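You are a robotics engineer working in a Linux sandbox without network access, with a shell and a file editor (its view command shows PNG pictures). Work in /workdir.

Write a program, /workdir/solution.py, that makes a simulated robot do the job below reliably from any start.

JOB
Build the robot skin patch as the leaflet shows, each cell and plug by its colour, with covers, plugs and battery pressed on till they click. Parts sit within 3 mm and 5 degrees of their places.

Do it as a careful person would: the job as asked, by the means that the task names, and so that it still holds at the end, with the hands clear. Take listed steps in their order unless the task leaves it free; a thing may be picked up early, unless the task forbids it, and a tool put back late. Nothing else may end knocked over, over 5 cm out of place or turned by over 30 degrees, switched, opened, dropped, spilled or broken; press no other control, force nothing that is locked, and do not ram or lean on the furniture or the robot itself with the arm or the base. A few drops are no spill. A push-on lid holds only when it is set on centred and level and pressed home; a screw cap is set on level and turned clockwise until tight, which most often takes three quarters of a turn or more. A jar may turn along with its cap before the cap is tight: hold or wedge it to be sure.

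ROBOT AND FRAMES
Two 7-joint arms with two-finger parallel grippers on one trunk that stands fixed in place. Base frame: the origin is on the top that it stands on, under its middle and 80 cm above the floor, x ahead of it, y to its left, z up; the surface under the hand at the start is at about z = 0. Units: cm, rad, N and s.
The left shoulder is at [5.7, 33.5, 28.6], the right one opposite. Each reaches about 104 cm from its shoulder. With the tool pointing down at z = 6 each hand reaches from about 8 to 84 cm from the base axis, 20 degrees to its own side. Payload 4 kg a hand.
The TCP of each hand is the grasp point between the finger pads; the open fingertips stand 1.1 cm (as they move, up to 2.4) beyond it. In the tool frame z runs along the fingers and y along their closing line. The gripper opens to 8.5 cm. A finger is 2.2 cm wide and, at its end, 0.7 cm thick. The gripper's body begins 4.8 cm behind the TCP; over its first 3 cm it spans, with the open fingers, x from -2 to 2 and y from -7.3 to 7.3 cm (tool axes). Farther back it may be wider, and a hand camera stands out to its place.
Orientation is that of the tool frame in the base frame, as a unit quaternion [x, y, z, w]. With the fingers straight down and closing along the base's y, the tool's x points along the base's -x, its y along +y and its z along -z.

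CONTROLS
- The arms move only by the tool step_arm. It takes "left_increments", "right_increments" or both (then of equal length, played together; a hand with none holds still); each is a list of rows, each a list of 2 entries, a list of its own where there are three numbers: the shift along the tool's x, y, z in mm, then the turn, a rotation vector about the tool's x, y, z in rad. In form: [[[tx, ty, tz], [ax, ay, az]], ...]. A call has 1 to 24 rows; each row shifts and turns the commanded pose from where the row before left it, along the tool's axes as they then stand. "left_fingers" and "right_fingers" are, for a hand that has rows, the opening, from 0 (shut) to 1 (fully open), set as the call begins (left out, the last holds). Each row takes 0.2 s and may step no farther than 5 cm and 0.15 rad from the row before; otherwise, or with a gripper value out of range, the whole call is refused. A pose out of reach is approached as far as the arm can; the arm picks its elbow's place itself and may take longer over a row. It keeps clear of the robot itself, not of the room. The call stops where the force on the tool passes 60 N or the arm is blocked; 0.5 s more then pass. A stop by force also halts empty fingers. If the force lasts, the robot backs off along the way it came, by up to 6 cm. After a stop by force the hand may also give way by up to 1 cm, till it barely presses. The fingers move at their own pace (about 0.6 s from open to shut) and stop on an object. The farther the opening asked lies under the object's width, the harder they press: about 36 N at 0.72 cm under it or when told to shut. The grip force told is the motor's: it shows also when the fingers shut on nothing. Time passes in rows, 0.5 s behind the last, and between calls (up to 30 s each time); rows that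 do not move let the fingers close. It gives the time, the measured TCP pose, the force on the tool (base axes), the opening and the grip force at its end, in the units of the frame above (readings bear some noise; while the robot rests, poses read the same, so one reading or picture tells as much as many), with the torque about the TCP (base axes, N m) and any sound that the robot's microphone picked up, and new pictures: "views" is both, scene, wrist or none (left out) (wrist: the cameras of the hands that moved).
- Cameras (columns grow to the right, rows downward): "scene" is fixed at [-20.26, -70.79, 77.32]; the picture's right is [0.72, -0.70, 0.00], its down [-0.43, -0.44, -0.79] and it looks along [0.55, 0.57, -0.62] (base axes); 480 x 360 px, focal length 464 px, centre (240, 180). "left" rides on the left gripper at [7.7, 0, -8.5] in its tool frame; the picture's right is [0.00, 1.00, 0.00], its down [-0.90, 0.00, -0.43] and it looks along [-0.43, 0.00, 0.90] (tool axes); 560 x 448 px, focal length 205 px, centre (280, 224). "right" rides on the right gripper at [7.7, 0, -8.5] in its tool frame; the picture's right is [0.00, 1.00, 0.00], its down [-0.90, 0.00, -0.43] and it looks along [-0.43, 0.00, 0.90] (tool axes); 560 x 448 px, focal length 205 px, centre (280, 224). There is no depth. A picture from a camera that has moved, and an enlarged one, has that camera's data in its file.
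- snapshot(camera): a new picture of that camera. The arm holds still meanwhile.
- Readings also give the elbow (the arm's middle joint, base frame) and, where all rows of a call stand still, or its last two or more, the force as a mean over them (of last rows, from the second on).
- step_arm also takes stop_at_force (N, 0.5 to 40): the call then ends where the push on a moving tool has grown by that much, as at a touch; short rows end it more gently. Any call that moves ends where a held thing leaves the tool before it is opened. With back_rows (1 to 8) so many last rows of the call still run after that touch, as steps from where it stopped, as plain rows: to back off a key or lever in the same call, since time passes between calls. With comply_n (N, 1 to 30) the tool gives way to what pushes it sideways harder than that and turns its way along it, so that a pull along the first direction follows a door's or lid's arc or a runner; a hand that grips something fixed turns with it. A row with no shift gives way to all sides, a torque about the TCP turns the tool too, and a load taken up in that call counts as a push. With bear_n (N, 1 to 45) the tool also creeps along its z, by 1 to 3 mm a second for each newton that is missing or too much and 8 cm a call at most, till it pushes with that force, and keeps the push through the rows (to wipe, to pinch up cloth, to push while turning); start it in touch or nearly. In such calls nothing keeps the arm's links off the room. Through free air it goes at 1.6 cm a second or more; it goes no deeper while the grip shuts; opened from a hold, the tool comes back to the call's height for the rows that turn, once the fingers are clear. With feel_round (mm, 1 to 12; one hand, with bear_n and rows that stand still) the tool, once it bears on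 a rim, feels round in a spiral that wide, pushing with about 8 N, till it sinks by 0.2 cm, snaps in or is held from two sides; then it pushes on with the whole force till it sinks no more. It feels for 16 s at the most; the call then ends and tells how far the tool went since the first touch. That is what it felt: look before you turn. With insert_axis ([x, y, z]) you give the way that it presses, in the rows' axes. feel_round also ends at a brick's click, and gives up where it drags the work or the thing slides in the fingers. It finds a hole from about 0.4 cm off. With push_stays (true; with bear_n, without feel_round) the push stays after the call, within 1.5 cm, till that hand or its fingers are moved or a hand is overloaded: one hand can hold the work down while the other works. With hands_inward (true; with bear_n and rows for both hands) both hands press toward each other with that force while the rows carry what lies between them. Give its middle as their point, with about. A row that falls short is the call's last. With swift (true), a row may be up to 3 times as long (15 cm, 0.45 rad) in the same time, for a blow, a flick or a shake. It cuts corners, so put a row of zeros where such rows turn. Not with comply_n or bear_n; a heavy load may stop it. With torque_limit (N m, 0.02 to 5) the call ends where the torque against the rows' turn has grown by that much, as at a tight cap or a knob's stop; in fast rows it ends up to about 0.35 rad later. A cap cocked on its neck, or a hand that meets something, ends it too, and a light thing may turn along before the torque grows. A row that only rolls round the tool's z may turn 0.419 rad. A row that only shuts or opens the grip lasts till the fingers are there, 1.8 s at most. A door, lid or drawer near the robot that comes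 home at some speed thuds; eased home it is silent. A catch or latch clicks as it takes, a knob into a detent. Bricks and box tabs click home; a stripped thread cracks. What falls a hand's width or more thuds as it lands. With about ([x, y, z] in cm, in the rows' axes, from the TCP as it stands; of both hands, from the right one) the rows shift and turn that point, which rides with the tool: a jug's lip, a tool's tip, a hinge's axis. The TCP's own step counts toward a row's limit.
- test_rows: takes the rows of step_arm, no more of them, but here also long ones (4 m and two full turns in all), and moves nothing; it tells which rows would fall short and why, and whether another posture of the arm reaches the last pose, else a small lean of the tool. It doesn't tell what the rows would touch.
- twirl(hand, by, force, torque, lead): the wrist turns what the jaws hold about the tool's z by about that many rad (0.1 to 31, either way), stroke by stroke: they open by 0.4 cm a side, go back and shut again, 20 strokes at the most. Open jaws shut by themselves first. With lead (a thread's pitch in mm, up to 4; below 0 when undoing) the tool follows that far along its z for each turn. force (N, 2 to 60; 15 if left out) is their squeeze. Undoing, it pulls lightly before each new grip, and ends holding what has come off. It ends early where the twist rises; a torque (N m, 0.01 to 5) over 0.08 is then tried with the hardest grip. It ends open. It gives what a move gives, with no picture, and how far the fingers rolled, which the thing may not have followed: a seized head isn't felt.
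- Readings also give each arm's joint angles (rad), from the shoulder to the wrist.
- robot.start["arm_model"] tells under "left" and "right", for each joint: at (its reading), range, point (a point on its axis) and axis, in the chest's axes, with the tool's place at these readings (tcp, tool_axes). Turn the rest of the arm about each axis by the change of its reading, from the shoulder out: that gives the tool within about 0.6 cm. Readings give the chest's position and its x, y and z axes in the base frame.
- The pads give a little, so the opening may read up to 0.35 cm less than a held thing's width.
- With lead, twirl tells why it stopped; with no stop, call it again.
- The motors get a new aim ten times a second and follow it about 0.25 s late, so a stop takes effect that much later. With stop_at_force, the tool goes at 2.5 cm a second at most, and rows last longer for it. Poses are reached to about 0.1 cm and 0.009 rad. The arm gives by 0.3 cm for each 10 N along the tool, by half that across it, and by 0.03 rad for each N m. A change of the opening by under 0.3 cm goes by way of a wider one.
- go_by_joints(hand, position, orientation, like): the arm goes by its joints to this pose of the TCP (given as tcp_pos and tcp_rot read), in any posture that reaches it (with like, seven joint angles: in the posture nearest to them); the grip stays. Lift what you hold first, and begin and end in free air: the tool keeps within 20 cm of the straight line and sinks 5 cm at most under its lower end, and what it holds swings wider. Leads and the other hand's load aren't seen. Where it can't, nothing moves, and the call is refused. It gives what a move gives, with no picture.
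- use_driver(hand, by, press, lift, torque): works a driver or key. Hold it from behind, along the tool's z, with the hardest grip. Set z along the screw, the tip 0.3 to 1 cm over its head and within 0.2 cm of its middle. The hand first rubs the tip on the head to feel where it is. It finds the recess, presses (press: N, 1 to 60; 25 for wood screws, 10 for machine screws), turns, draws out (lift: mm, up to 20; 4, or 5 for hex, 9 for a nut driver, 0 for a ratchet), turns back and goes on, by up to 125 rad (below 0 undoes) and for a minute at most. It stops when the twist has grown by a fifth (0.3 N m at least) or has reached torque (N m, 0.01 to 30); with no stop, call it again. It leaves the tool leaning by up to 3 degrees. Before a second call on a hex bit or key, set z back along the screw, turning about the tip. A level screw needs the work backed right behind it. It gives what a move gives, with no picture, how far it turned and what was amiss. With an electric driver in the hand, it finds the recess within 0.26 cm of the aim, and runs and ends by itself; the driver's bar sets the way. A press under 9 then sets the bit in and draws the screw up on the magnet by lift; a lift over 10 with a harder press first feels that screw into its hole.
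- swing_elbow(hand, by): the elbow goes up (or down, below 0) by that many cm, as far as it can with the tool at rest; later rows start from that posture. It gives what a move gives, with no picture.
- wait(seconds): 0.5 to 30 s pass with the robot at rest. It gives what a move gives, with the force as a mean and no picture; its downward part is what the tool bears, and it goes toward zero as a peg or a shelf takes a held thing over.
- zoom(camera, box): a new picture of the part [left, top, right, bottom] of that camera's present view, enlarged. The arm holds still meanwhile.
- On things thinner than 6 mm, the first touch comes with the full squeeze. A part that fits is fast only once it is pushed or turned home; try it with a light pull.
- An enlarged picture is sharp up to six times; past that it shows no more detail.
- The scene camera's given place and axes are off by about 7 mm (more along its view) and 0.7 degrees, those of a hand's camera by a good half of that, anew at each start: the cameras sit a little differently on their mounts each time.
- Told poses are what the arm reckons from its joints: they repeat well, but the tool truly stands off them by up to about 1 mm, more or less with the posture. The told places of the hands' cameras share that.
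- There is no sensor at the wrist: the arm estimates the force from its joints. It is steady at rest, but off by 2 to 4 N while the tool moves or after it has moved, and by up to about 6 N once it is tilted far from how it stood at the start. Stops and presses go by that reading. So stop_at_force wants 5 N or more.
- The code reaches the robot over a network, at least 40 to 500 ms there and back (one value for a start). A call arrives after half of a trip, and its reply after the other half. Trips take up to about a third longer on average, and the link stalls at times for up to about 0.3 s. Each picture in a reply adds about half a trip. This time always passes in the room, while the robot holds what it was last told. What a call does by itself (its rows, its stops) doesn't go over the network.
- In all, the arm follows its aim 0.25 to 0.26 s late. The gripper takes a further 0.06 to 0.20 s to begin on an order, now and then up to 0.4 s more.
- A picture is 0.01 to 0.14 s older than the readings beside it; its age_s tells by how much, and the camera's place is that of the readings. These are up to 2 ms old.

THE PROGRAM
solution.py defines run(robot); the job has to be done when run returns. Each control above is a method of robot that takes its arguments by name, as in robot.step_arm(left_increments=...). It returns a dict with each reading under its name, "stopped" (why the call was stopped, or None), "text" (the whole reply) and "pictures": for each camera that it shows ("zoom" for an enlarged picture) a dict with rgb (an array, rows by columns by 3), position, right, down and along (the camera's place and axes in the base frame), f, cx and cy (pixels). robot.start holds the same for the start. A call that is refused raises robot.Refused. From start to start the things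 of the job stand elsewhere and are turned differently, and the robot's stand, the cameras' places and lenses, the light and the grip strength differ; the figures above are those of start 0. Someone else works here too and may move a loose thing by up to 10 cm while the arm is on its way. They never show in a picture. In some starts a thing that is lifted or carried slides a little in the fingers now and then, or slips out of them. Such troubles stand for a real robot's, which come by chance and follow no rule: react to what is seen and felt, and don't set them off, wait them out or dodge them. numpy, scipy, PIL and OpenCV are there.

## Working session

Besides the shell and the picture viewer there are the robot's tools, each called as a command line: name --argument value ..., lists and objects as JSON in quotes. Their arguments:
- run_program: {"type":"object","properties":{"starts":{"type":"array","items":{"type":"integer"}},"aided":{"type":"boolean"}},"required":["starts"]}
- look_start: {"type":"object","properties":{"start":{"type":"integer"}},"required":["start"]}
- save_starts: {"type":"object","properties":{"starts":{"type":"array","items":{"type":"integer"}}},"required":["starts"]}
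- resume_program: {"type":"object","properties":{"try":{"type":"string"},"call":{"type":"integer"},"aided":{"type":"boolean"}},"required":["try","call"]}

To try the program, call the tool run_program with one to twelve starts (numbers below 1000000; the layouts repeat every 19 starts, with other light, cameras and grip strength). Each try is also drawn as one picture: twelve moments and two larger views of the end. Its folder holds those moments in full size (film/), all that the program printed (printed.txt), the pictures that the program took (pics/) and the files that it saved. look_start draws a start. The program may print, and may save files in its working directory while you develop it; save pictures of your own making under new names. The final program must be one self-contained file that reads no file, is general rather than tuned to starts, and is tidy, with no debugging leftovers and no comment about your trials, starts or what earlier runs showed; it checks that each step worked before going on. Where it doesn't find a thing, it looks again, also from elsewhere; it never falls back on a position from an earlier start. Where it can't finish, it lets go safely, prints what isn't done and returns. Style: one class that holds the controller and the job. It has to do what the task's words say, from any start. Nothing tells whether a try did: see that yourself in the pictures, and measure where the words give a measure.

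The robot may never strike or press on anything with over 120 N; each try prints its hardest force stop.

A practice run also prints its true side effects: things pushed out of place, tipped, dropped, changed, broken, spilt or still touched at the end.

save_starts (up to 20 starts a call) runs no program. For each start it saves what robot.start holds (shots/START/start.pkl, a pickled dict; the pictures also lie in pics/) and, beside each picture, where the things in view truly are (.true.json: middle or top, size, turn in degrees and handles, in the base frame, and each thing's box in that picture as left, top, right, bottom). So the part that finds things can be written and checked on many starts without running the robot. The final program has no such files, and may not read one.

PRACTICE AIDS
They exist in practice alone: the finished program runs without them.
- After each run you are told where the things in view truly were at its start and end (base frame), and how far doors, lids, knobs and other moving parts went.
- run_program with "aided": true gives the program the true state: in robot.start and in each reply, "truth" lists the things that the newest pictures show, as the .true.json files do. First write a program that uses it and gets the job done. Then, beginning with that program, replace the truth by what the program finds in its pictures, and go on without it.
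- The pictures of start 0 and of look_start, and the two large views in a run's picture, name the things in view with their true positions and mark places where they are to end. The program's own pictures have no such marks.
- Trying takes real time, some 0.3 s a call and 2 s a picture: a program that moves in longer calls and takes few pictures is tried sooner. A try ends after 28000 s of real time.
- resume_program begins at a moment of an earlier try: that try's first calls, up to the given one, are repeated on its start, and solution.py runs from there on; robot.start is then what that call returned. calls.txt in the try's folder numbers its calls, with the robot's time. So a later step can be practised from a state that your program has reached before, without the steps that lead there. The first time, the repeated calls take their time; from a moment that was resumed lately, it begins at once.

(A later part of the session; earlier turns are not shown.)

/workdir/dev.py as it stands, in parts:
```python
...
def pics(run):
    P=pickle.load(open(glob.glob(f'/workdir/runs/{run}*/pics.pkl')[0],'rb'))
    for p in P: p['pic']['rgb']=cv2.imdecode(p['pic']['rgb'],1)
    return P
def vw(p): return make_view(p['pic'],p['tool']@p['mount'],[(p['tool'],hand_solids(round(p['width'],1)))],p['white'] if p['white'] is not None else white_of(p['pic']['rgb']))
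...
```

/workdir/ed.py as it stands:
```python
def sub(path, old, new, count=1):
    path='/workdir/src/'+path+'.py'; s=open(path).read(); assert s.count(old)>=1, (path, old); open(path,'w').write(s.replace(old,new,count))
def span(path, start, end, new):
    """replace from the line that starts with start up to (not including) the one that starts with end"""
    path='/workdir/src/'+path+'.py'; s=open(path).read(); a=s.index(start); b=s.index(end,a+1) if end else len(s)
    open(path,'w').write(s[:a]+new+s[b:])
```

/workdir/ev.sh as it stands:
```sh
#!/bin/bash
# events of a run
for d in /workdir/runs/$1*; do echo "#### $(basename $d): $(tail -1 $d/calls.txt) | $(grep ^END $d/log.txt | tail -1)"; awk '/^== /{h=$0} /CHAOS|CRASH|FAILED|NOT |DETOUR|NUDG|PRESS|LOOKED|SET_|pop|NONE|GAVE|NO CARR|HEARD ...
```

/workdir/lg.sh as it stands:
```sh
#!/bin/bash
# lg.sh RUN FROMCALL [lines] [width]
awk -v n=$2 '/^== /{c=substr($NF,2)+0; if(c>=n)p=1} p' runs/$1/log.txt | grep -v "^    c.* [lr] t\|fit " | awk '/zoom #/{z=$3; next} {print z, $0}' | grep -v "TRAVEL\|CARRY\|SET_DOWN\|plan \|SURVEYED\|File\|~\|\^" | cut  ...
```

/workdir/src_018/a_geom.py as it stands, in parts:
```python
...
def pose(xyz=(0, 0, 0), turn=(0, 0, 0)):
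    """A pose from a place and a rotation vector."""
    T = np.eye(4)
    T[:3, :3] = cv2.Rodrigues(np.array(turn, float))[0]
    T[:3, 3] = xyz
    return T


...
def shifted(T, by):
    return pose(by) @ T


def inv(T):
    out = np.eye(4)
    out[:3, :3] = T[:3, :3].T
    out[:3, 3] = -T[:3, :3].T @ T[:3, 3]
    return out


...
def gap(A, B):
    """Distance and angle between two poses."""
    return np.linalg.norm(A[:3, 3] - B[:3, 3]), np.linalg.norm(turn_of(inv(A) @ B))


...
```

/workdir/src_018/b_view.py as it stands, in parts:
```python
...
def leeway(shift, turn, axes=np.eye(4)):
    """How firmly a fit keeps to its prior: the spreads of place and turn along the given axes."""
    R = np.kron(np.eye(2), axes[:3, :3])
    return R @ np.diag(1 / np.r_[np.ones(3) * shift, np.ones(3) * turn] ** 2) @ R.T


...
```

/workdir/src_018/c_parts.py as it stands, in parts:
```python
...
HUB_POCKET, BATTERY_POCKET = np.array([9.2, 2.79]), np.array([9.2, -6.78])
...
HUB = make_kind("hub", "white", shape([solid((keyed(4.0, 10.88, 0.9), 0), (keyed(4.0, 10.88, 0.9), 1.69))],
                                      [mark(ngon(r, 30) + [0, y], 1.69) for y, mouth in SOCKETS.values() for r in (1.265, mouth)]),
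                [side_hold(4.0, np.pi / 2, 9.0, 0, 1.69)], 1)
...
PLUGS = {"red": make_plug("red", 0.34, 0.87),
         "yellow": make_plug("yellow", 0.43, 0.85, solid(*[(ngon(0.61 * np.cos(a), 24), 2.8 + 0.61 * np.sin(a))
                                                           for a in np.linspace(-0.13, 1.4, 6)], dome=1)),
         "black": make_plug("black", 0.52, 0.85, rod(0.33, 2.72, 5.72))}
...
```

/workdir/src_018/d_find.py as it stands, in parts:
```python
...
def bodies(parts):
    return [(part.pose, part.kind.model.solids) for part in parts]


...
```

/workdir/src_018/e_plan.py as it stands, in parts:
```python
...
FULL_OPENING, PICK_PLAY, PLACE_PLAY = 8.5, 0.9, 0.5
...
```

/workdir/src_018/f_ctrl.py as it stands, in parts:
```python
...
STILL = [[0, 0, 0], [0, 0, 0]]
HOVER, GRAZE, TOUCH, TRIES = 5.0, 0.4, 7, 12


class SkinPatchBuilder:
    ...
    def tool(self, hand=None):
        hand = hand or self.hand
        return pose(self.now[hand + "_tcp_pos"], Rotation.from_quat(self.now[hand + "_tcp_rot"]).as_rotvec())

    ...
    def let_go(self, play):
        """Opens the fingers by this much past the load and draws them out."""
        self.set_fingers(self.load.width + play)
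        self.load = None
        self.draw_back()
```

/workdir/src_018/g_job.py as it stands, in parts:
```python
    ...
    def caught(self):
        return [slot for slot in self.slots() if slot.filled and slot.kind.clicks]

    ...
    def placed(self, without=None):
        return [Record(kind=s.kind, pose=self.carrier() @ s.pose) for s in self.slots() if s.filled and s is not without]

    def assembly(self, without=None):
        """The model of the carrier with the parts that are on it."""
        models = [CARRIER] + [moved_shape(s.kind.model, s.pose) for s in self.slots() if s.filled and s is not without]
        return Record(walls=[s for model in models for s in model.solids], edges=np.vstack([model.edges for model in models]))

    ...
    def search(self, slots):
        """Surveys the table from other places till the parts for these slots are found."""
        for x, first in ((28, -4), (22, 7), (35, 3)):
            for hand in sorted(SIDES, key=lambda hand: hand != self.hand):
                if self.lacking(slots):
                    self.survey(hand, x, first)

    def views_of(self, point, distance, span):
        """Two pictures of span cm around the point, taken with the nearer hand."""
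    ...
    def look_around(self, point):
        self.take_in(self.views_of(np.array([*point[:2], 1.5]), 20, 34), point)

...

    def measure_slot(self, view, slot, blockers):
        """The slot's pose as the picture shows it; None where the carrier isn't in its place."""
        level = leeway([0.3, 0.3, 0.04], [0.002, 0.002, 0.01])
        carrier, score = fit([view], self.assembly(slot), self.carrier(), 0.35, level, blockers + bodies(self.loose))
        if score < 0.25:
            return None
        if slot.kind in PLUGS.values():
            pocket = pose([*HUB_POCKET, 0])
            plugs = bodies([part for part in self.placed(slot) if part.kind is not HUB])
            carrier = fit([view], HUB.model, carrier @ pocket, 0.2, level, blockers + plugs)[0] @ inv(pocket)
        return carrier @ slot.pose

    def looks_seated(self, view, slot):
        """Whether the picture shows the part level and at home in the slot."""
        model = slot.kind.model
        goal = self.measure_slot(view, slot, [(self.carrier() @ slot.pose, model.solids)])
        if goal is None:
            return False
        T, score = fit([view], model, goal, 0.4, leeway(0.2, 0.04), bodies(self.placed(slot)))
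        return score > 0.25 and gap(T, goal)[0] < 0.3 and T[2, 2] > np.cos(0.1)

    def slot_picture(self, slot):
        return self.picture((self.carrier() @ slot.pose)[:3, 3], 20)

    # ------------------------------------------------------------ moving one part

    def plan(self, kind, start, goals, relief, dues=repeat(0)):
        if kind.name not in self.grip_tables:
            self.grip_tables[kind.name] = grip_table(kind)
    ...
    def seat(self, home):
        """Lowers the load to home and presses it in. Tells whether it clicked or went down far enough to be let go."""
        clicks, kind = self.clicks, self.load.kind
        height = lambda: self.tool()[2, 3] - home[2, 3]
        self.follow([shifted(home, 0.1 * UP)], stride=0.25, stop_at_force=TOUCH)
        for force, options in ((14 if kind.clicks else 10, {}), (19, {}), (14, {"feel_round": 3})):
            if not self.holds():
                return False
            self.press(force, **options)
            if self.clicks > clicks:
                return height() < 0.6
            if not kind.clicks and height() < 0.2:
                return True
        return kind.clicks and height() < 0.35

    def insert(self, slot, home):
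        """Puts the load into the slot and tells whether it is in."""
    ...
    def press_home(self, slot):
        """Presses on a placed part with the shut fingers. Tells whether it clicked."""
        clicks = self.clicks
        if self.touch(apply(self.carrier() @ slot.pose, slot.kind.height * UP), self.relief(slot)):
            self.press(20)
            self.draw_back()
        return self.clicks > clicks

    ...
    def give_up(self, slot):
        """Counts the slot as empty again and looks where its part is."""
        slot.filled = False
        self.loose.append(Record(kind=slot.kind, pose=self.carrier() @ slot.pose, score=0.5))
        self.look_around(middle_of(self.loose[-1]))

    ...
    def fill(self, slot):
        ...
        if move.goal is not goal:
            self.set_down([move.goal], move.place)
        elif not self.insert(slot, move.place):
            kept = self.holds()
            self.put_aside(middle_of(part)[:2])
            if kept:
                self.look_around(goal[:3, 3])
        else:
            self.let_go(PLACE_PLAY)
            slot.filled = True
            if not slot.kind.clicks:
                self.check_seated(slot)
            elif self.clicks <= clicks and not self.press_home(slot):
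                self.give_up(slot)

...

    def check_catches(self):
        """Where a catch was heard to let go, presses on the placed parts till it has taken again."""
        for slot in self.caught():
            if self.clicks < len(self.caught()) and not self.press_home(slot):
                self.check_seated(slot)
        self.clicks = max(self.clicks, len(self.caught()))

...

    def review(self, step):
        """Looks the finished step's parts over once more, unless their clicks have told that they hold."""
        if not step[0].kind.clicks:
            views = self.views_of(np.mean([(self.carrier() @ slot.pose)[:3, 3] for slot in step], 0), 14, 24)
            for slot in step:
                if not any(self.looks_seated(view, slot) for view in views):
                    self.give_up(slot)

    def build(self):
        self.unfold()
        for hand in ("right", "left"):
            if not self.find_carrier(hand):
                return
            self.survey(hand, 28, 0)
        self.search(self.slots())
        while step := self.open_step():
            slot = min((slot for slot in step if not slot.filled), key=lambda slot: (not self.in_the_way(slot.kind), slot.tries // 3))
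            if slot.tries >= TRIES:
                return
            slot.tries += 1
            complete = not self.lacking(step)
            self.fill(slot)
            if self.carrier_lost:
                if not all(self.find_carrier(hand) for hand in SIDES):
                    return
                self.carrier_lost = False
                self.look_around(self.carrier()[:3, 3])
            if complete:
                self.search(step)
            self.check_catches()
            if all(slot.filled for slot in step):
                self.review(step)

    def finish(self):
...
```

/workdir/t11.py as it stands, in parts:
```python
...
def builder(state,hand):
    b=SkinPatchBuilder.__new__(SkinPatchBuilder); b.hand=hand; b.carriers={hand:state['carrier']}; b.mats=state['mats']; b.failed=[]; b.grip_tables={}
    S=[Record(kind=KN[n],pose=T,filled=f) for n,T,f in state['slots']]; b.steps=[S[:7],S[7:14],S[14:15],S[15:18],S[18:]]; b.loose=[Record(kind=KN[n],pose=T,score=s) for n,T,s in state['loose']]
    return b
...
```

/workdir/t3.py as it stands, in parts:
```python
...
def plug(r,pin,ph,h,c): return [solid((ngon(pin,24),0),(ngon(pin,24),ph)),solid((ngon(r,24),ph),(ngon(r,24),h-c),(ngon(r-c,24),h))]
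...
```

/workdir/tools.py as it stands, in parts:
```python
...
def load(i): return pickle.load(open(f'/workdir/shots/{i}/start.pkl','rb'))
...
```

View /workdir/v.png

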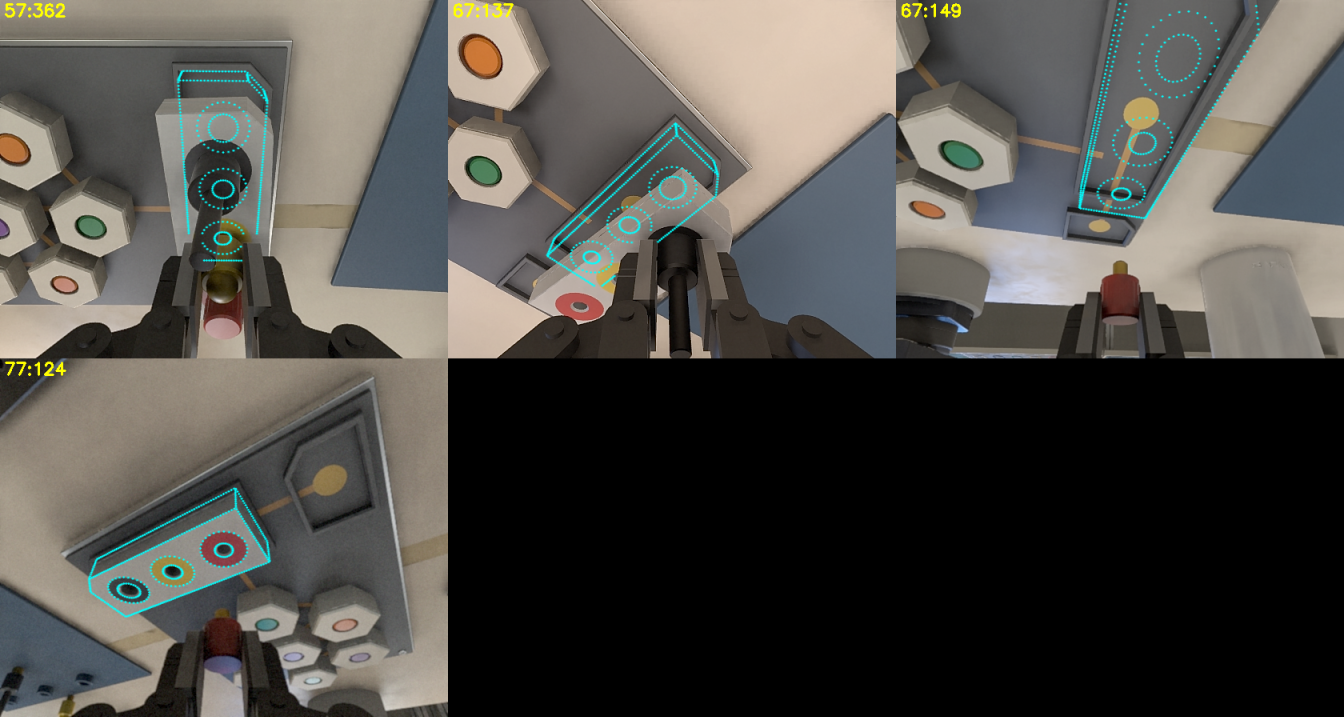

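```bash
cd /workdir && cat > /tmp/e4.py <<'EOF'
import sys; sys.path.insert(0,'/workdir')
from ed import *
span('g_job', "    def measure_slot(self, view, slot, blockers):", "    def slot_picture(self, slot):", '''    def measure_slot(self, view, slot, blockers):
        """The slot's pose as the picture shows it. None where the carrier isn't in its place,
        or where a socket's hub is neither there nor stuck on the held plug."""
        level = leeway([0.3, 0.3, 0.04], [0.002, 0.002, 0.01])
        carrier, score = fit([view], self.assembly(slot), self.carrier(), 0.35, level, blockers + bodies(self.loose))
        if score < 0.25:
            return None
        goal, pocket = carrier @ slot.pose, carrier @ pose([*HUB_POCKET, 0])
        if slot.kind not in PLUGS.values():
            return goal
        hub, score = fit([view], HUB.model, pocket, 0.2, level, blockers + bodies([part for part in self.placed(slot) if part.kind is not HUB]))
        if score > HUB_SEEN:
            return hub @ inv(pocket) @ goal
        if self.load:
            lifted = shifted(pocket, (self.tool() @ self.load.pose - goal)[:3, 3])
            score = fit([view], HUB.model, lifted, 1.0, leeway(0.5, 0.1), blockers)[1]
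        return goal if score > HUB_SEEN else None

    def looks_seated(self, view, slot):
        """Whether the picture shows the part level and at home in the slot."""
        model = slot.kind.model
        goal = self.measure_slot(view, slot, [(self.carrier() @ slot.pose, model.solids)])
        if goal is None:
            return False
        T, score = fit([view], model, goal, 0.4, leeway(0.2, 0.04), bodies(self.placed(slot)))
        return score > (HUB_SEEN if slot.kind is HUB else 0.25) and gap(T, goal)[0] < 0.3 and T[2, 2] > np.cos(0.1)

''')
sub('f_ctrl', "HOVER, GRAZE, TOUCH, TRIES = 5.0, 0.4, 7, 12\n", "HOVER, GRAZE, TOUCH, TRIES = 5.0, 0.4, 7, 12\nHUB_SEEN = 0.38  # a fit to the empty pocket's walls scores less\n")
sub('g_job', "                return height() < 0.6\n", "                return height() < 1.25\n")
sub('g_job', "        return kind.clicks and height() < 0.35\n", "        return kind.clicks and height() < (0.65 if kind in PLUGS.values() else 0.35)\n")
sub('g_job', """            self.let_go(PLACE_PLAY)
            slot.filled = True
""", """            clicked = self.clicks > clicks
            self.let_go(PLACE_PLAY)
            slot.filled = True
""")
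sub('g_job', "            elif self.clicks <= clicks and not self.press_home(slot):", "            elif not clicked and not self.press_home(slot):")
sub('g_job', """    def check_catches(self):
        \"\"\"Where a catch was heard to let go, presses on the placed parts till it has taken again.\"\"\"
        for slot in self.caught():
""", """    def check_catches(self, last):
        \"\"\"Where a catch was heard to let go, presses on the placed parts, from the last slot worked on outward, till it has taken again.\"\"\"
        for slot in sorted(self.caught(), key=lambda slot: gap(slot.pose, last.pose)[0]):
""")
span('g_job', "    def review(self, step):", "    def build(self):", '''    def review(self, step):
        """Looks the placed parts of a step without catches over once more."""
        slots = [slot for slot in step if slot.filled]
        if slots:
            views = self.views_of(np.mean([(self.carrier() @ slot.pose)[:3, 3] for slot in slots], 0), 14, 24)
            for slot in slots:
                if not any(self.looks_seated(view, slot) for view in views):
                    self.give_up(slot)

''')
sub('g_job', """        self.search(self.slots())
        while step""", """        self.search(self.slots())
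        hub_step = [slot for slot in self.slots() if slot.kind is HUB]
        while step""")
sub('g_job', """                self.look_around(self.carrier()[:3, 3])
            if complete:
                self.search(step)
            self.check_catches()
            if all(slot.filled for slot in step):
                self.review(step)
""", """                self.review(hub_step)
                self.look_around(self.carrier()[:3, 3])
            if complete:
                self.search(step)
            self.check_catches(slot)
            if all(slot.filled for slot in step):
                self.review(hub_step if slot.kind.clicks else step)
""")
EOF
python /tmp/e4.py; cat dev.py | head -40; cat > t31.py <<'EOF'
from t11 import *
for run,idx,name in (('018_start57',[362],'yellow plug'),('019_start67',[134,137,140],'black plug'),('019_start67',[149],'red plug'),('019_start77',[124],'red plug')):
    P=pics(run)
    for i in idx:
        st=[p['state'] for p in P[:i] if 'state' in p][-1]; b=builder(st,P[i]['hand']); b.loose=[p for p in b.loose if p.kind.name!=name]
        slot=[s for s in b.slots() if s.kind.name==name][0]; T=max(P[i-1]['fits'],key=lambda f:f[1])[0]
        b.tool=lambda:P[i]['tool']; b.load=Record(pose=inv(P[i]['tool'])@T); b.carriers={b.hand:P[i]['fits'][0][0]}
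        o=fit; sc=[]
        def fit(*a,**k):
            r=o(*a,**k); sc.append(round(r[1],2)); return r
        g=b.measure_slot(vw(P[i]),slot,[(T,slot.kind.model.solids)]); fit=o
        print(run,i,sc,None if g is None else np.round(g[:3,3],2))
EOF
OMP_NUM_THREADS=1 python t31.py
```

```text
import pickle, sys, time
from tools import *
def srcs(*names):
    return ''.join(open('/workdir/src/'+n+'.py').read() for n in names)
exec(srcs('a_geom','b_view','c_parts','d_find','e_plan'))
CAMERA_MOUNT = pose([7.7, 0, -8.45], [-0.349, -0.349, 1.543])
def mk(pic, corr=np.eye(4), width=None, white=None): return make_view(pic,camera_pose(pic)@corr,[(camera_pose(pic)@inv(CAMERA_MOUNT),[] if width is None else hand_solids(round(width,1)))],white_of(pic['rgb']) if white is None else white)
def pics(run):
    P=pickle.load(open(glob.glob(f'/workdir/runs/{run}*/pics.pkl')[0],'rb'))
    for p in P: p['pic']['rgb']=cv2.imdecode(p['pic']['rgb'],1)
    return P
def vw(p): return make_view(p['pic'],p['tool']@p['mount'],[(p['tool'],hand_solids(round(p['width'],1)))],p['white'] if p['white'] is not None else white_of(p['pic']['rgb']))
KN={k.name:k for k in KINDS}
def overlay(view, model, T, k=2, blockers=(), im=None, col=(0,255,255), crop=None):
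    if im is None: im=cv2.resize(np.clip(255*(view.tones/255.)**.7,0,255).astype(np.uint8),None,fx=k,fy=k,interpolation=cv2.INTER_CUBIC)
    s=scan_edges(view,model,T,0.05,list(blockers))
    if s:
        for p in project(view,apply(T,s.points)): cv2.circle(im,(int((p[0]*k-.5)*16),int((p[1]*k-.5)*16)),12,col,-1,cv2.LINE_AA,4)
    if crop and s:
        p=project(view,apply(T,s.points))*k; c=(p.min(0)+p.max(0))/2
        im=cv2.getRectSubPix(im,(crop,crop),(float(int(c[0]))-.5,float(int(c[1]))-.5))
    return im
def bundle(views, build, params, T, free, stiff=None, rounds=3, reach=.12, slack=.05, blockers=()):
    """fit shape parameters and pose; each view gets a small free offset"""
    params=dict(params)
    n=len(views); off=np.zeros((n,3))
    for r in range(rounds):
        m=build(**params)
        sc=[scan_edges(v,m,shifted(T,o),reach,list(blockers)) for v,o in zip(views,off)]
        base=m.edges[:,:3]; D=[]
        for k in free:
            e=build(**{**params,k:params[k]+1e-5}).edges[:,:3]
            if e.shape!=base.shape: e=2*base-build(**{**params,k:params[k]-1e-5}).edges[:,:3]
            D.append((e-base)/1e-5)
        D=np.array(D)
        x=np.zeros(6+3*n+len(free)); x[6:6+3*n]=off.ravel()
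        for w in np.geomspace(reach/2,.012,5):
            def ms(x):
                T2=T@pose(x[:3],x[3:6]); out=[]
                for i,s in enumerate(sc):
018_start57 362 [] [30.72 -6.54  2.09]
019_start67 134 [] [ 26.27 -17.32   2.16]
019_start67 137 [] [ 26.25 -17.3    2.13]
019_start67 140 [] [ 26.28 -17.28   2.13]
019_start67 149 [] None
019_start77 124 [] [35.57 -0.22  2.17]
```

```bash
cd /workdir && for s in 69 71 72 74 76 78; do ./ev.sh 019_start$s 150; done; ./lg.sh 019_start78 0 400 260 | grep -A22 -B3 "LOOKED" | grep -v "seat ok" | sed -n 1,60p
```

```text
#### 019_start69: 542 1029.0 s step_arm | END battery True try 1 cpu 102 real 1380
== orange cell [-1.2, 4.8] c95
  LOOKED AROUND [35.3, 22.8, 1.3]
  PICK FAILED
== orange cell [-1.2, 4.8] c107
    c119 l t252.6 14 [35.86, 1.36, 9.58] F[1.0, 1.0, -1.2] w0.0  STOP stopped in row 14 (left hand): the held thing left the tool 
  TRAVEL FAILED [35.89, 1.48, 9.54] tilt 0.0 yaw -61.6 [0.9, 0.6, 0.2, 1.8, -0.1, 0.7, 0.4]
  CARRY NONE
  LOOKED AROUND [35.9, 1.4, 7.2]
  SET_DOWN
== yellow plug [9.2, 2.6] c453
  DETOUR left 4.3 w1.7 pick [19.67, 24.14, 2.89] tilt 29.2 yaw -9.9 place [30.0, 23.42, 3.43] tilt 36.0 yaw -90.0 level 0>0
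  SET_DOWN
#### 019_start71: 553 914.9 s step_arm | END battery True try 1 cpu 89 real 1329
== green cell [1.6, 0.0] c75
    c87 l t180.4 12 [27.75, -5.81, 10.92] F[0.5, 0.5, -0.4] w0.0  STOP stopped in row 11 (left hand): the held thing left the tool 
  TRAVEL FAILED [27.22, -10.67, 9.54] tilt 0.0 yaw -53.9 [1.2, 0.6, 0.2, 1.8, -0.1, 0.8, 0.1]
  CARRY NONE
  LOOKED AROUND [27.8, -5.8, 8.5]
  SET_DOWN
== green cell [-9.6, 0.0] c139
  DETOUR left 7.3 w3.4 pick [29.66, 0.35, 4.5] tilt 37.3 yaw -61.4 place [30.0, 14.02, 3.14] tilt 54.0 yaw -90.0 level -1>0
  SET_DOWN
== green cell [-9.6, 0.0] c179
  DETOUR right 7.9 w3.4 pick [30.02, 9.76, 3.16] tilt 53.9 yaw 89.8 place [31.02, 11.63, 3.44] tilt 36.0 yaw -20.0 level 0>1
  SET_DOWN
== black plug [9.2, 6.0] c504
    c527 l t870.8 6 [34.1, -17.32, 6.13] F[1.1, 1.5, 3.0] w1.68 {'bear_n': 14, 'feel_round': 3} STOP stopped in row 6 (left hand): it sank and bears a
#### 019_start72: 571 1047.1 s step_arm | END battery True try 1 cpu 171 real 1592
SURVEYED ('left', 28, -4)
SURVEYED ('right', 28, -4)
SURVEYED ('right', 22, 7)
SURVEYED ('left', 22, 7)
SURVEYED ('left', 35, 3)
== purple cell [-6.8, -4.8] c226
  PICK FAILED
== purple cell [-6.8, -4.8] c238
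  LOOKED AROUND [38.0, 29.9, 1.4]
#### 019_start74: 497 827.5 s step_arm | END battery True try 1 cpu 78 real 1148
== purple cell [-6.8, -4.8] c166
  LOOKED AROUND [38.0, 34.9, 1.4]
  PICK FAILED
#### 019_start76: 520 1022.7 s step_arm | END battery True try 2 cpu 88 real 1468
== green cell [-9.6, 0.0] c141
  LOOKED AROUND [27.7, 41.9, 1.4]
  PICK FAILED
== red plug [9.2, -0.8] c405
  PRESS_HOME True
== battery [9.2, -6.8] c478
    c491 r t966.1 12 [22.03, -34.83, 6.04] F[0.1, -3.4, 2.6] w0.0  STOP stopped in row 1 (right hand): the held thing left the tool 
  TRAVEL FAILED [21.33, -5.83, 9.8] tilt 27.0 yaw 90.4 [0.1, 0.6, -0.1, 2.4, 0.3, 0.7, 0.0]
  CARRY NONE
  LOOKED AROUND [21.3, -35.3, 3.6]
  SET_DOWN
#### 019_start78: 646 1352.7 s step_arm | END battery True try 1 cpu 425 real 2070
== green cell [-6.8, 4.8] c119
  LOOKED AROUND [32.0, 14.9, 1.4]
  PICK FAILED
== cover [-6.8, 4.8] c295
    c307 r t530.3 13 [34.42, -7.26, 7.93] F[-0.4, 0.4, -0.5] w0.0  STOP stopped in row 11 (right hand): the held thing left the tool 
  TRAVEL FAILED [32.93, 1.88, 9.03] tilt 0.0 yaw 53.6 [0.5, 0.6, -0.4, 2.0, 0.4, 0.6, -0.1]
  CARRY NONE
  LOOKED AROUND [34.4, -7.3, 6.2]
  SET_DOWN
== cover [-9.6, 0.0] c336
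    c348 r t600.9 23 [28.97, -6.31, 8.05] F[-0.9, 0.1, 0.0] w0.0  STOP stopped in row 20 (right hand): the held thing left the tool 
  TRAVEL FAILED [28.31, 5.45, 9.01] tilt 9.0 yaw 113.6 [0.6, 0.6, -0.5, 2.0, 0.5, 0.7, 0.2]
  CARRY NONE
  LOOKED AROUND [29.0, -6.5, 6.3]
  SET_DOWN
== cover [-9.6, 0.0] c354
  LOOKED AROUND [29.2, -17.3, 2.4]
SURVEYED ('right', 28, -4)
SURVEYED ('left', 28, -4)
SURVEYED ('left', 22, 7)
== cover [-1.2, -4.8] c439
  LOOKED AROUND [29.9, 62.2, 1.9]
SURVEYED ('left', 28, -4)
SURVEYED ('right', 28, -4)
== cover [-1.2, -4.8] c474
  DETOUR right 2.2 w4.16 pick [30.15, -18.93, 4.2] tilt 26.0 yaw 52.3 place [30.86, -21.47, 3.3] tilt 45.0 yaw 50.0 level 0>1
  SET_DOWN
== hub [9.2, 2.8] c512
  DETOUR right 2.7 w4.0 pick [20.17, -32.83, 3.37] tilt 31.3 yaw -26.8 place [30.0, -31.33, 3.28] tilt 36.0 yaw -90.0 level 1>1
  SET_DOWN
#38 == green cell [-6.8, 4.8] c119
#40   seen green cell [32.0, 14.9, 1.4] t0 s0.53
#43   seen green cell [38.0, 23.0, 1.3] t1 s0.43; orange cell [40.6, 13.0, 1.4] t4 s0.39; black plug [26.8, 18.7, 2.4] t0 s0.52; red plug [25.3, 30.9, 2.4] t1 s0.54; purple cell [38.1, 29.9, 1.3] t1 s0.43; holder [24.1, 19.4, 1.0] t0 s0.40; green cell [28.9, 2
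#43   LOOKED AROUND [32.0, 14.9, 1.4]
#43   PICK FAILED
#43 END green cell False try 1 cpu 44 real 346
#43 == green cell [-6.8, 4.8] c131
#45   seen green cell [38.0, 23.1, 1.4] t0 s0.50; purple cell [38.0, 29.9, 1.3] t0 s0.47
#50 END green cell True try 2 cpu 47 real 403
#50 == green cell [-9.6, 0.0] c154
#52   seen black plug [26.8, 18.7, 2.4] t0 s0.56; red plug [25.2, 30.9, 2.4] t0 s0.54; green cell [28.9, 24.0, 1.4] t0 s0.47; holder [24.0, 19.6, 1.0] t0 s0.39
#58 END green cell True try 1 cpu 51 real 453
#58 == purple cell [-6.8, -4.8] c179
#60   seen purple cell [38.0, 29.9, 1.3] t1 s0.46
#65 END purple cell True try 1 cpu 54 real 497
#65 == orange cell [-1.2, -4.8] c202
#67   seen orange cell [40.6, 13.1, 1.4] t0 s0.53
#72 END orange cell True try 1 cpu 58 real 544
#74 == cover [-4.0, 0.0] c229
#76   seen cover [30.7, -23.0, 1.4] t0 s0.68; cover [30.7, -30.1, 1.4] t0 s0.68
#80 END cover True try 1 cpu 64 real 615
--
#92 == cover [-6.8, 4.8] c295
#94   seen cover [38.2, -30.0, 1.4] t0 s0.65
#97   seen cover [36.0, -20.0, 1.5] t0 s0.59
#97   LOOKED AROUND [34.4, -7.3, 6.2]
#97 END cover False try 1 cpu 75 real 756
#97 == cover [-6.8, 4.8] c313
#99   seen cover [35.9, -20.0, 1.4] t0 s0.60
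#104 END cover True try 2 cpu 78 real 825
#104 == cover [-9.6, 0.0] c336
#106   seen cover [30.7, -37.0, 1.4] t0 s0.69
#109   seen cover [29.2, -17.3, 2.4] t63 s0.48
#109   LOOKED AROUND [29.0, -6.5, 6.3]
#109 END cover False try 1 cpu 111 real 900
#109 == cover [-9.6, 0.0] c354
#111   seen 
#113   seen 
#113   LOOKED AROUND [29.2, -17.3, 2.4]
#113 END cover False try 2 cpu 175 real 1027
#118   seen hub [19.2, -32.2, 1.4] t5 s0.64; cover [38.2, -37.0, 1.5] t0 s0.56; cover [29.0, -53.8, 0.8] t2 s0.57; battery [33.8, -45.3, 1.6] t1 s0.66
#123   seen yellow plug [19.3, 28.0, 1.9] t1 s0.47; black plug [26.8, 18.7, 2.4] t0 s0.46; red plug [25.2, 30.9, 2.5] t3 s0.55; holder [24.0, 26.5, 1.0] t0 s0.53; holder [24.1, 19.5, 1.0] t0 s0.39; holder [24.2, 33.1, 1.0] t0 s0.25
#128   seen black plug [26.8, 18.7, 2.5] t1 s0.42; red plug [25.1, 30.9, 2.4] t3 s0.50; holder [24.0, 26.5, 1.1] t0 s0.50; holder [24.1, 19.4, 1.0] t0 s0.39; holder [24.1, 33.2, 1.0] t0 s0.31; cover [29.9, 62.2, 1.9] t88 s0.52
#128 == cover [-9.6, 0.0] c395
#130   seen cover [38.2, -37.0, 1.4] t0 s0.66
#134 END cover True try 3 cpu 280 real 1356
#134 == cover [-6.8, -4.8] c417
#136   seen cover [29.0, -53.9, 0.9] t1 s0.52
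#140 END cover True try 1 cpu 284 real 1419
#140 == cover [-1.2, -4.8] c439
#142   seen 
#144   seen 
#144   LOOKED AROUND [29.9, 62.2, 1.9]
#144 END cover False try 1 cpu 316 real 1484
#149   seen black plug [26.8, 18.7, 2.4] t0 s0.50; red plug [25.2, 30.9, 2.4] t2 s0.61; holder [24.0, 26.5, 1.0] t0 s0.56; holder [24.1, 19.5, 1.0] t0 s0.40; holder [23.9, 33.4, 1.0] t0 s0.32; yellow plug [19.2, 28.0, 1.8] t1 s0.47
#154   seen hub [19.2, -32.2, 1.4] t5 s0.64; battery [33.8, -45.3, 1.6] t0 s0.68; cover [29.8, -17.8, 2.3] t58 s0.60
#154 == cover [-1.2, -4.8] c474
#156   seen cover [29.8, -17.9, 2.2] t57 s0.60
#156   DETOUR right 2.2 w4.16 pick [30.15, -18.93, 4.2] tilt 26.0 yaw 52.3 place [30.86, -21.47, 3.3] tilt 45.0 yaw 50.0 level 0>1
#158 END cover False try 2 cpu 398 real 1694
```

```bash
cd /workdir && ./lg.sh 019_start72 0 12 900; grep -c ^SURV runs/01[5-9]*/log.txt | grep -v ":2$"; for f in runs/01[5-9]*/log.txt; do n=$(awk '/^== /{exit} /^SURV/{n++} END{print n}' $f); [ "$n" != 2 ] && echo $f $n; done
```

```text
 == purple cell [-4.0, 0.0] c111
#44   seen purple cell [31.2, 29.9, 1.4] t0 s0.45; black plug [23.0, 22.8, 2.5] t0 s0.68; holder [24.0, 26.5, 1.1] t0 s0.47; holder [23.8, 33.5, 1.0] t0 s0.34
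#48   seat ok togo [0.03, 0.03, -0.0] clicks 0
#49 END purple cell True try 1 cpu 100 real 484
#49 == green cell [1.6, 0.0] c134
#51   seen green cell [29.9, 21.7, 1.3] t0 s0.45; holder [23.9, 19.4, 1.0] t0 s0.37
#55   seat ok togo [-0.02, -0.06, -0.04] clicks 0
#56 END green cell True try 1 cpu 103 real 530
#56 == orange cell [-1.2, 4.8] c157
#58   seen orange cell [42.8, 38.5, 1.2] t16 s0.50
#62   seat ok togo [0.01, -0.04, 0.02] clicks 0
#63 END orange cell True try 1 cpu 107 real 583
runs/015_start0/log.txt:0
runs/015_start20/log.txt:3
runs/015_start21/log.txt:0
runs/015_start23/log.txt:20
runs/015_start29/log.txt:0
runs/015_start9/log.txt:0
runs/016_start31/log.txt:10
runs/016_start32/log.txt:8
runs/016_start34/log.txt:3
runs/016_start37/log.txt:5
runs/016_start39/log.txt:3
runs/017_start45/log.txt:16
runs/017_start47/log.txt:4
runs/017_start50/log.txt:18
runs/018_start57/log.txt:29
runs/018_start58/log.txt:25
runs/018_start64/log.txt:4
runs/019_start72/log.txt:7
runs/019_start78/log.txt:7
runs/015_start0/log.txt
runs/015_start21/log.txt
runs/015_start29/log.txt
runs/015_start9/log.txt
runs/017_start47/log.txt 4
runs/019_start72/log.txt 7
```

```bash
cd /workdir && awk '/^== /{exit} /seen|^SURV/' runs/019_start72/log.txt | cut -c1-700; echo; awk '/^== /{exit} /seen|^SURV/' runs/017_start47/log.txt | cut -c1-600; awk '/^== /{exit} /zoom #/{z=$3} /^SURV/{print z,$0}' runs/019_start72/log.txt
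```

```text
  seen hub [19.4, -28.8, 1.3] t6 s0.53; cover [38.3, -23.0, 1.5] t2 s0.43; cover [32.0, -22.9, 1.5] t2 s0.45; cover [40.8, -36.4, 1.4] t2 s0.46; cover [30.9, -39.0, 1.4] t1 s0.52; cover [30.7, -30.0, 1.5] t3 s0.50; cover [38.2, -30.0, 1.5] t1 s0.45; cover [37.5, -47.0, 1.4] t1 s0.46; battery [20.8, -37.7, 1.4] t2 s0.58
SURVEYED ('right', 28, 0)
  seen green cell [29.8, 21.7, 1.3] t3 s0.41; green cell [40.8, 24.8, 1.3] t4 s0.42; green cell [35.8, 35.4, 1.4] t1 s0.39; orange cell [38.0, 16.2, 1.4] t2 s0.42; orange cell [42.9, 38.4, 1.1] t8 s0.37; purple cell [31.2, 29.9, 1.3] t3 s0.37; purple cell [38.1, 29.8, 1.3] t4 s0.40; black plug [23.0, 22.8, 2.4] t1 s0.53; red plug [22.2, 40.4, 2.3] t1 s0.54; holder [24.3, 26.3, 1.0] t0 s0.30; holder [24.1, 19.4, 1.0] t0 s0.40; holder [24.2, 33.4, 1.0] t0 s0.27
SURVEYED ('left', 28, 0)
  seen green cell [29.8, 21.6, 1.3] t2 s0.39; green cell [40.9, 24.8, 1.3] t6 s0.41; green cell [35.8, 35.4, 1.4] t1 s0.41; orange cell [38.0, 16.2, 1.4] t3 s0.37; orange cell [42.8, 38.4, 1.2] t12 s0.42; purple cell [31.2, 29.9, 1.3] t1 s0.38; purple cell [38.1, 29.8, 1.3] t7 s0.39; black plug [23.0, 22.8, 2.4] t0 s0.56; red plug [22.2, 40.3, 2.4] t1 s0.54; holder [24.0, 26.5, 1.0] t0 s0.49; holder [24.0, 19.5, 1.0] t0 s0.36; holder [24.1, 33.6, 1.0] t0 s0.29
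SURVEYED ('left', 28, -4)
  seen hub [19.4, -28.8, 1.4] t6 s0.54; cover [38.2, -23.0, 1.5] t1 s0.48; cover [31.9, -22.9, 1.5] t1 s0.52; cover [40.8, -36.4, 1.4] t1 s0.44; cover [30.9, -39.0, 1.5] t2 s0.50; cover [30.7, -30.0, 1.5] t1 s0.49; cover [38.2, -30.0, 1.5] t1 s0.45; cover [37.5, -47.0, 1.5] t5 s0.47; battery [20.8, -37.6, 1.5] t1 s0.53
SURVEYED ('right', 28, -4)
  seen hub [19.5, -28.8, 1.4] t7 s0.56; cover [38.2, -23.0, 1.6] t1 s0.41; cover [31.9, -22.9, 1.6] t1 s0.47; cover [30.9, -39.0, 1.5] t1 s0.47; cover [30.8, -30.0, 1.5] t0 s0.49; cover [38.3, -30.0, 1.6] t1 s0.45; cover [37.6, -47.0, 1.5] t1 s0.44; battery [20.9, -37.7, 1.6] t0 s0.55
SURVEYED ('right', 22, 7)
  seen green cell [29.9, 21.6, 1.4] t2 s0.41; green cell [35.9, 35.4, 1.4] t6 s0.38; orange cell [38.0, 16.2, 1.3] t1 s0.51; purple cell [31.1, 29.8, 1.4] t5 s0.39; purple cell [38.1, 29.8, 1.5] t4 s0.41; black plug [23.0, 22.8, 2.4] t0 s0.48; red plug [22.3, 40.2, 2.4] t1 s0.47; holder [24.0, 26.5, 1.0] t0 s0.51; holder [24.0, 19.4, 1.0] t0 s0.38; holder [24.0, 33.6, 1.0] t0 s0.30
SURVEYED ('left', 22, 7)
  seen green cell [40.7, 24.8, 1.3] t2 s0.40; orange cell [42.8, 38.4, 1.0] t12 s0.45; green cell [29.9, 21.7, 1.5] t1 s0.38; green cell [35.9, 35.5, 1.3] t2 s0.37; orange cell [37.9, 16.3, 1.5] t6 s0.37; purple cell [31.1, 29.9, 1.3] t3 s0.38; purple cell [38.0, 29.9, 1.3] t3 s0.38; black plug [23.0, 22.9, 2.4] t1 s0.58; red plug [22.2, 40.4, 2.3] t2 s0.63; holder [23.9, 26.6, 1.1] t0 s0.48; holder [24.0, 19.6, 1.0] t0 s0.39; holder [23.9, 33.5, 1.0] t0 s0.33; yellow plug [19.3, 30.8, 1.9] t1 s0.47
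SURVEYED ('left', 35, 3)

  seen cover [38.1, -25.0, 1.7] t1 s0.53; cover [31.8, -26.2, 1.7] t1 s0.58; cover [38.1, -18.0, 1.6] t0 s0.51; cover [30.6, -18.0, 1.6] t1 s0.53; cover [38.1, -31.9, 1.7] t0 s0.53; cover [40.0, -41.9, 1.4] t14 s0.51; cover [30.6, -31.9, 1.7] t0 s0.56; battery [23.3, -42.8, 1.6] t16 s0.62
SURVEYED ('right', 28, 0)
  seen green cell [32.5, 25.0, 1.4] t1 s0.46; green cell [39.3, 27.7, 1.4] t3 s0.49; green cell [32.3, 41.3, 1.3] t1 s0.48; orange cell [39.5, 20.9, 1.4] t0 s0.54; orange cell [39.1, 41.3, 1.4] t1 s0.50; purple cell [34.1, 35.0, 1.4] t2 s0.47; purple cell [39.2, 34.5, 1.3] t1 s0.49; black plug [26.6, 21.6, 2.4] t0 s0.60; red plug [23.3, 41.0, 2.4] t1 s0.62; yellow plug [26.3, 33.6, 2.4] t1 s0.48; holder [25.5, 24.0, 1.0] t0 s0.47; holder [25.3, 38.1, 1.0] t0 s0.38; holder [25.3, 31.0, 1.0] t0 s0.58
SURVEYED ('left', 28, 0)
  seen green cell [32.5, 25.1, 1.3] t2 s0.45; green cell [39.4, 27.7, 1.3] t3 s0.47; green cell [32.3, 41.2, 1.4] t1 s0.49; orange cell [39.4, 20.9, 1.4] t3 s0.49; orange cell [39.1, 41.3, 1.4] t2 s0.50; purple cell [34.0, 34.9, 1.4] t3 s0.49; purple cell [39.2, 34.5, 1.3] t1 s0.50; black plug [26.6, 21.6, 2.4] t0 s0.59; red plug [23.4, 41.0, 2.4] t0 s0.65; yellow plug [26.2, 33.6, 2.5] t1 s0.53; holder [25.5, 24.0, 1.0] t0 s0.49; holder [25.2, 38.1, 1.0] t0 s0.39; holder [25.3, 31.0, 1.0] t0 s0.60
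SURVEYED ('left', 28, -4)
  seen cover [38.1, -24.9, 1.6] t0 s0.54; cover [31.8, -26.2, 1.7] t2 s0.57; cover [38.0, -18.0, 1.6] t0 s0.52; cover [30.6, -18.0, 1.6] t2 s0.53; cover [38.1, -31.9, 1.6] t1 s0.53; cover [39.9, -41.8, 1.5] t15 s0.49; cover [30.6, -31.9, 1.7] t1 s0.53; battery [23.3, -42.7, 1.7] t17 s0.61; hub [19.9, -29.2, 1.6] t6 s0.67
SURVEYED ('right', 28, -4)
#8 SURVEYED ('right', 28, 0)
#17 SURVEYED ('left', 28, 0)
#22 SURVEYED ('left', 28, -4)
#27 SURVEYED ('right', 28, -4)
#32 SURVEYED ('right', 22, 7)
#37 SURVEYED ('left', 22, 7)
#42 SURVEYED ('left', 35, 3)
```

```bash
cd /workdir && cat > st2.py <<'EOF'
import re,glob,collections,numpy as np
S=collections.defaultdict(list)
for f in sorted(glob.glob('runs/01[6-9]*/log.txt')):
    t=open(f).read(); run=f.split('/')[1]
    for l in [l for l in t[:t.index('\n== ')].splitlines() if l.startswith('  seen')][:2]:
        for n,x,y,z,ti,s in re.findall(r'([a-z]+(?: [a-z]+)?) \[([-\d.]+), ([-\d.]+), ([-\d.]+)\] t(\d+) s([\d.]+)',l[7:]):
            S[n+(' lying' if int(ti)>45 else ' table' if 'plug' in n and float(z)<2.05 else '')].append((float(s),float(x),run[9:]))
for k,v in sorted(S.items()): v.sort(); print(k,len(v),'med',np.median([a[0] for a in v]),v[:7])
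EOF
python st2.py
```

```text
battery 48 med 0.62 [(0.46, 27.7, '31'), (0.47, 23.3, '66'), (0.48, 14.5, '54'), (0.5, 17.8, '68'), (0.51, 20.4, '60'), (0.52, 24.8, '36'), (0.52, 26.1, '58')]
black plug 52 med 0.58 [(0.34, 27.6, '71'), (0.35, 20.7, '45'), (0.35, 23.5, '45'), (0.35, 27.6, '71'), (0.42, 23.7, '45'), (0.42, 28.2, '44'), (0.47, 26.9, '78')]
black plug lying 4 med 0.575 [(0.47, 24.9, '42'), (0.56, 25.1, '61'), (0.59, 25.2, '42'), (0.59, 25.2, '61')]
black plug table 9 med 0.55 [(0.36, 45.6, '41'), (0.49, 28.9, '69'), (0.51, 28.9, '31'), (0.53, 28.9, '50'), (0.55, 24.6, '32'), (0.56, 24.5, '51'), (0.58, 24.4, '70')]
cover 336 med 0.53 [(0.36, 39.9, '31'), (0.38, 38.0, '31'), (0.39, 38.2, '31'), (0.4, 30.5, '31'), (0.4, 30.5, '31'), (0.41, 38.1, '66'), (0.42, 32.0, '31')]
green cell 144 med 0.46 [(0.35, 30.7, '77'), (0.35, 40.2, '52'), (0.36, 28.9, '36'), (0.37, 33.5, '44'), (0.38, 31.2, '44'), (0.38, 36.4, '77'), (0.39, 29.2, '57')]
holder 141 med 0.35 [(0.25, 25.2, '66'), (0.26, 24.3, '77'), (0.27, 19.2, '73'), (0.27, 19.5, '54'), (0.27, 24.2, '72'), (0.27, 24.3, '77'), (0.27, 24.6, '37')]
hub 47 med 0.59 [(0.45, 21.0, '31'), (0.47, 21.3, '58'), (0.48, 18.4, '60'), (0.49, 15.0, '54'), (0.53, 19.4, '72'), (0.54, 22.2, '36'), (0.55, 19.6, '46')]
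orange cell 100 med 0.46 [(0.34, 38.9, '45'), (0.35, 39.0, '77'), (0.37, 35.0, '36'), (0.37, 35.5, '52'), (0.37, 42.9, '72'), (0.38, 33.4, '57'), (0.38, 41.3, '44')]
purple cell 96 med 0.46 [(0.34, 31.1, '52'), (0.34, 38.0, '52'), (0.36, 31.1, '77'), (0.37, 31.2, '36'), (0.37, 31.2, '72'), (0.38, 27.4, '57'), (0.38, 38.8, '44')]
red plug 25 med 0.64 [(0.48, 26.1, '44'), (0.5, 25.2, '78'), (0.51, 25.1, '40'), (0.53, 25.2, '59'), (0.54, 22.2, '72'), (0.55, 24.6, '37'), (0.59, 24.5, '75')]
red plug lying 3 med 0.48 [(0.46, 28.4, '69'), (0.48, 28.4, '31'), (0.54, 28.4, '50')]
red plug table 20 med 0.67 [(0.55, 19.4, '52'), (0.61, 19.2, '57'), (0.61, 20.0, '77'), (0.62, 23.1, '35'), (0.62, 23.2, '54'), (0.63, 23.2, '73'), (0.64, 20.0, '36')]
yellow plug 29 med 0.53 [(0.37, 26.5, '52'), (0.4, 20.7, '77'), (0.42, 26.3, '36'), (0.43, 23.4, '44'), (0.44, 25.5, '61'), (0.44, 26.4, '33'), (0.47, 21.3, '45')]
yellow plug lying 8 med 0.505 [(0.47, 18.3, '46'), (0.49, 19.4, '31'), (0.5, 19.4, '69'), (0.5, 19.5, '50'), (0.51, 23.3, '54'), (0.53, 23.3, '73'), (0.55, 18.2, '65')]
yellow plug table 10 med 0.52 [(0.47, 19.2, '78'), (0.49, 19.3, '59'), (0.49, 19.6, '57'), (0.5, 19.2, '53'), (0.52, 19.1, '34'), (0.52, 19.2, '40'), (0.53, 14.2, '68')]
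```

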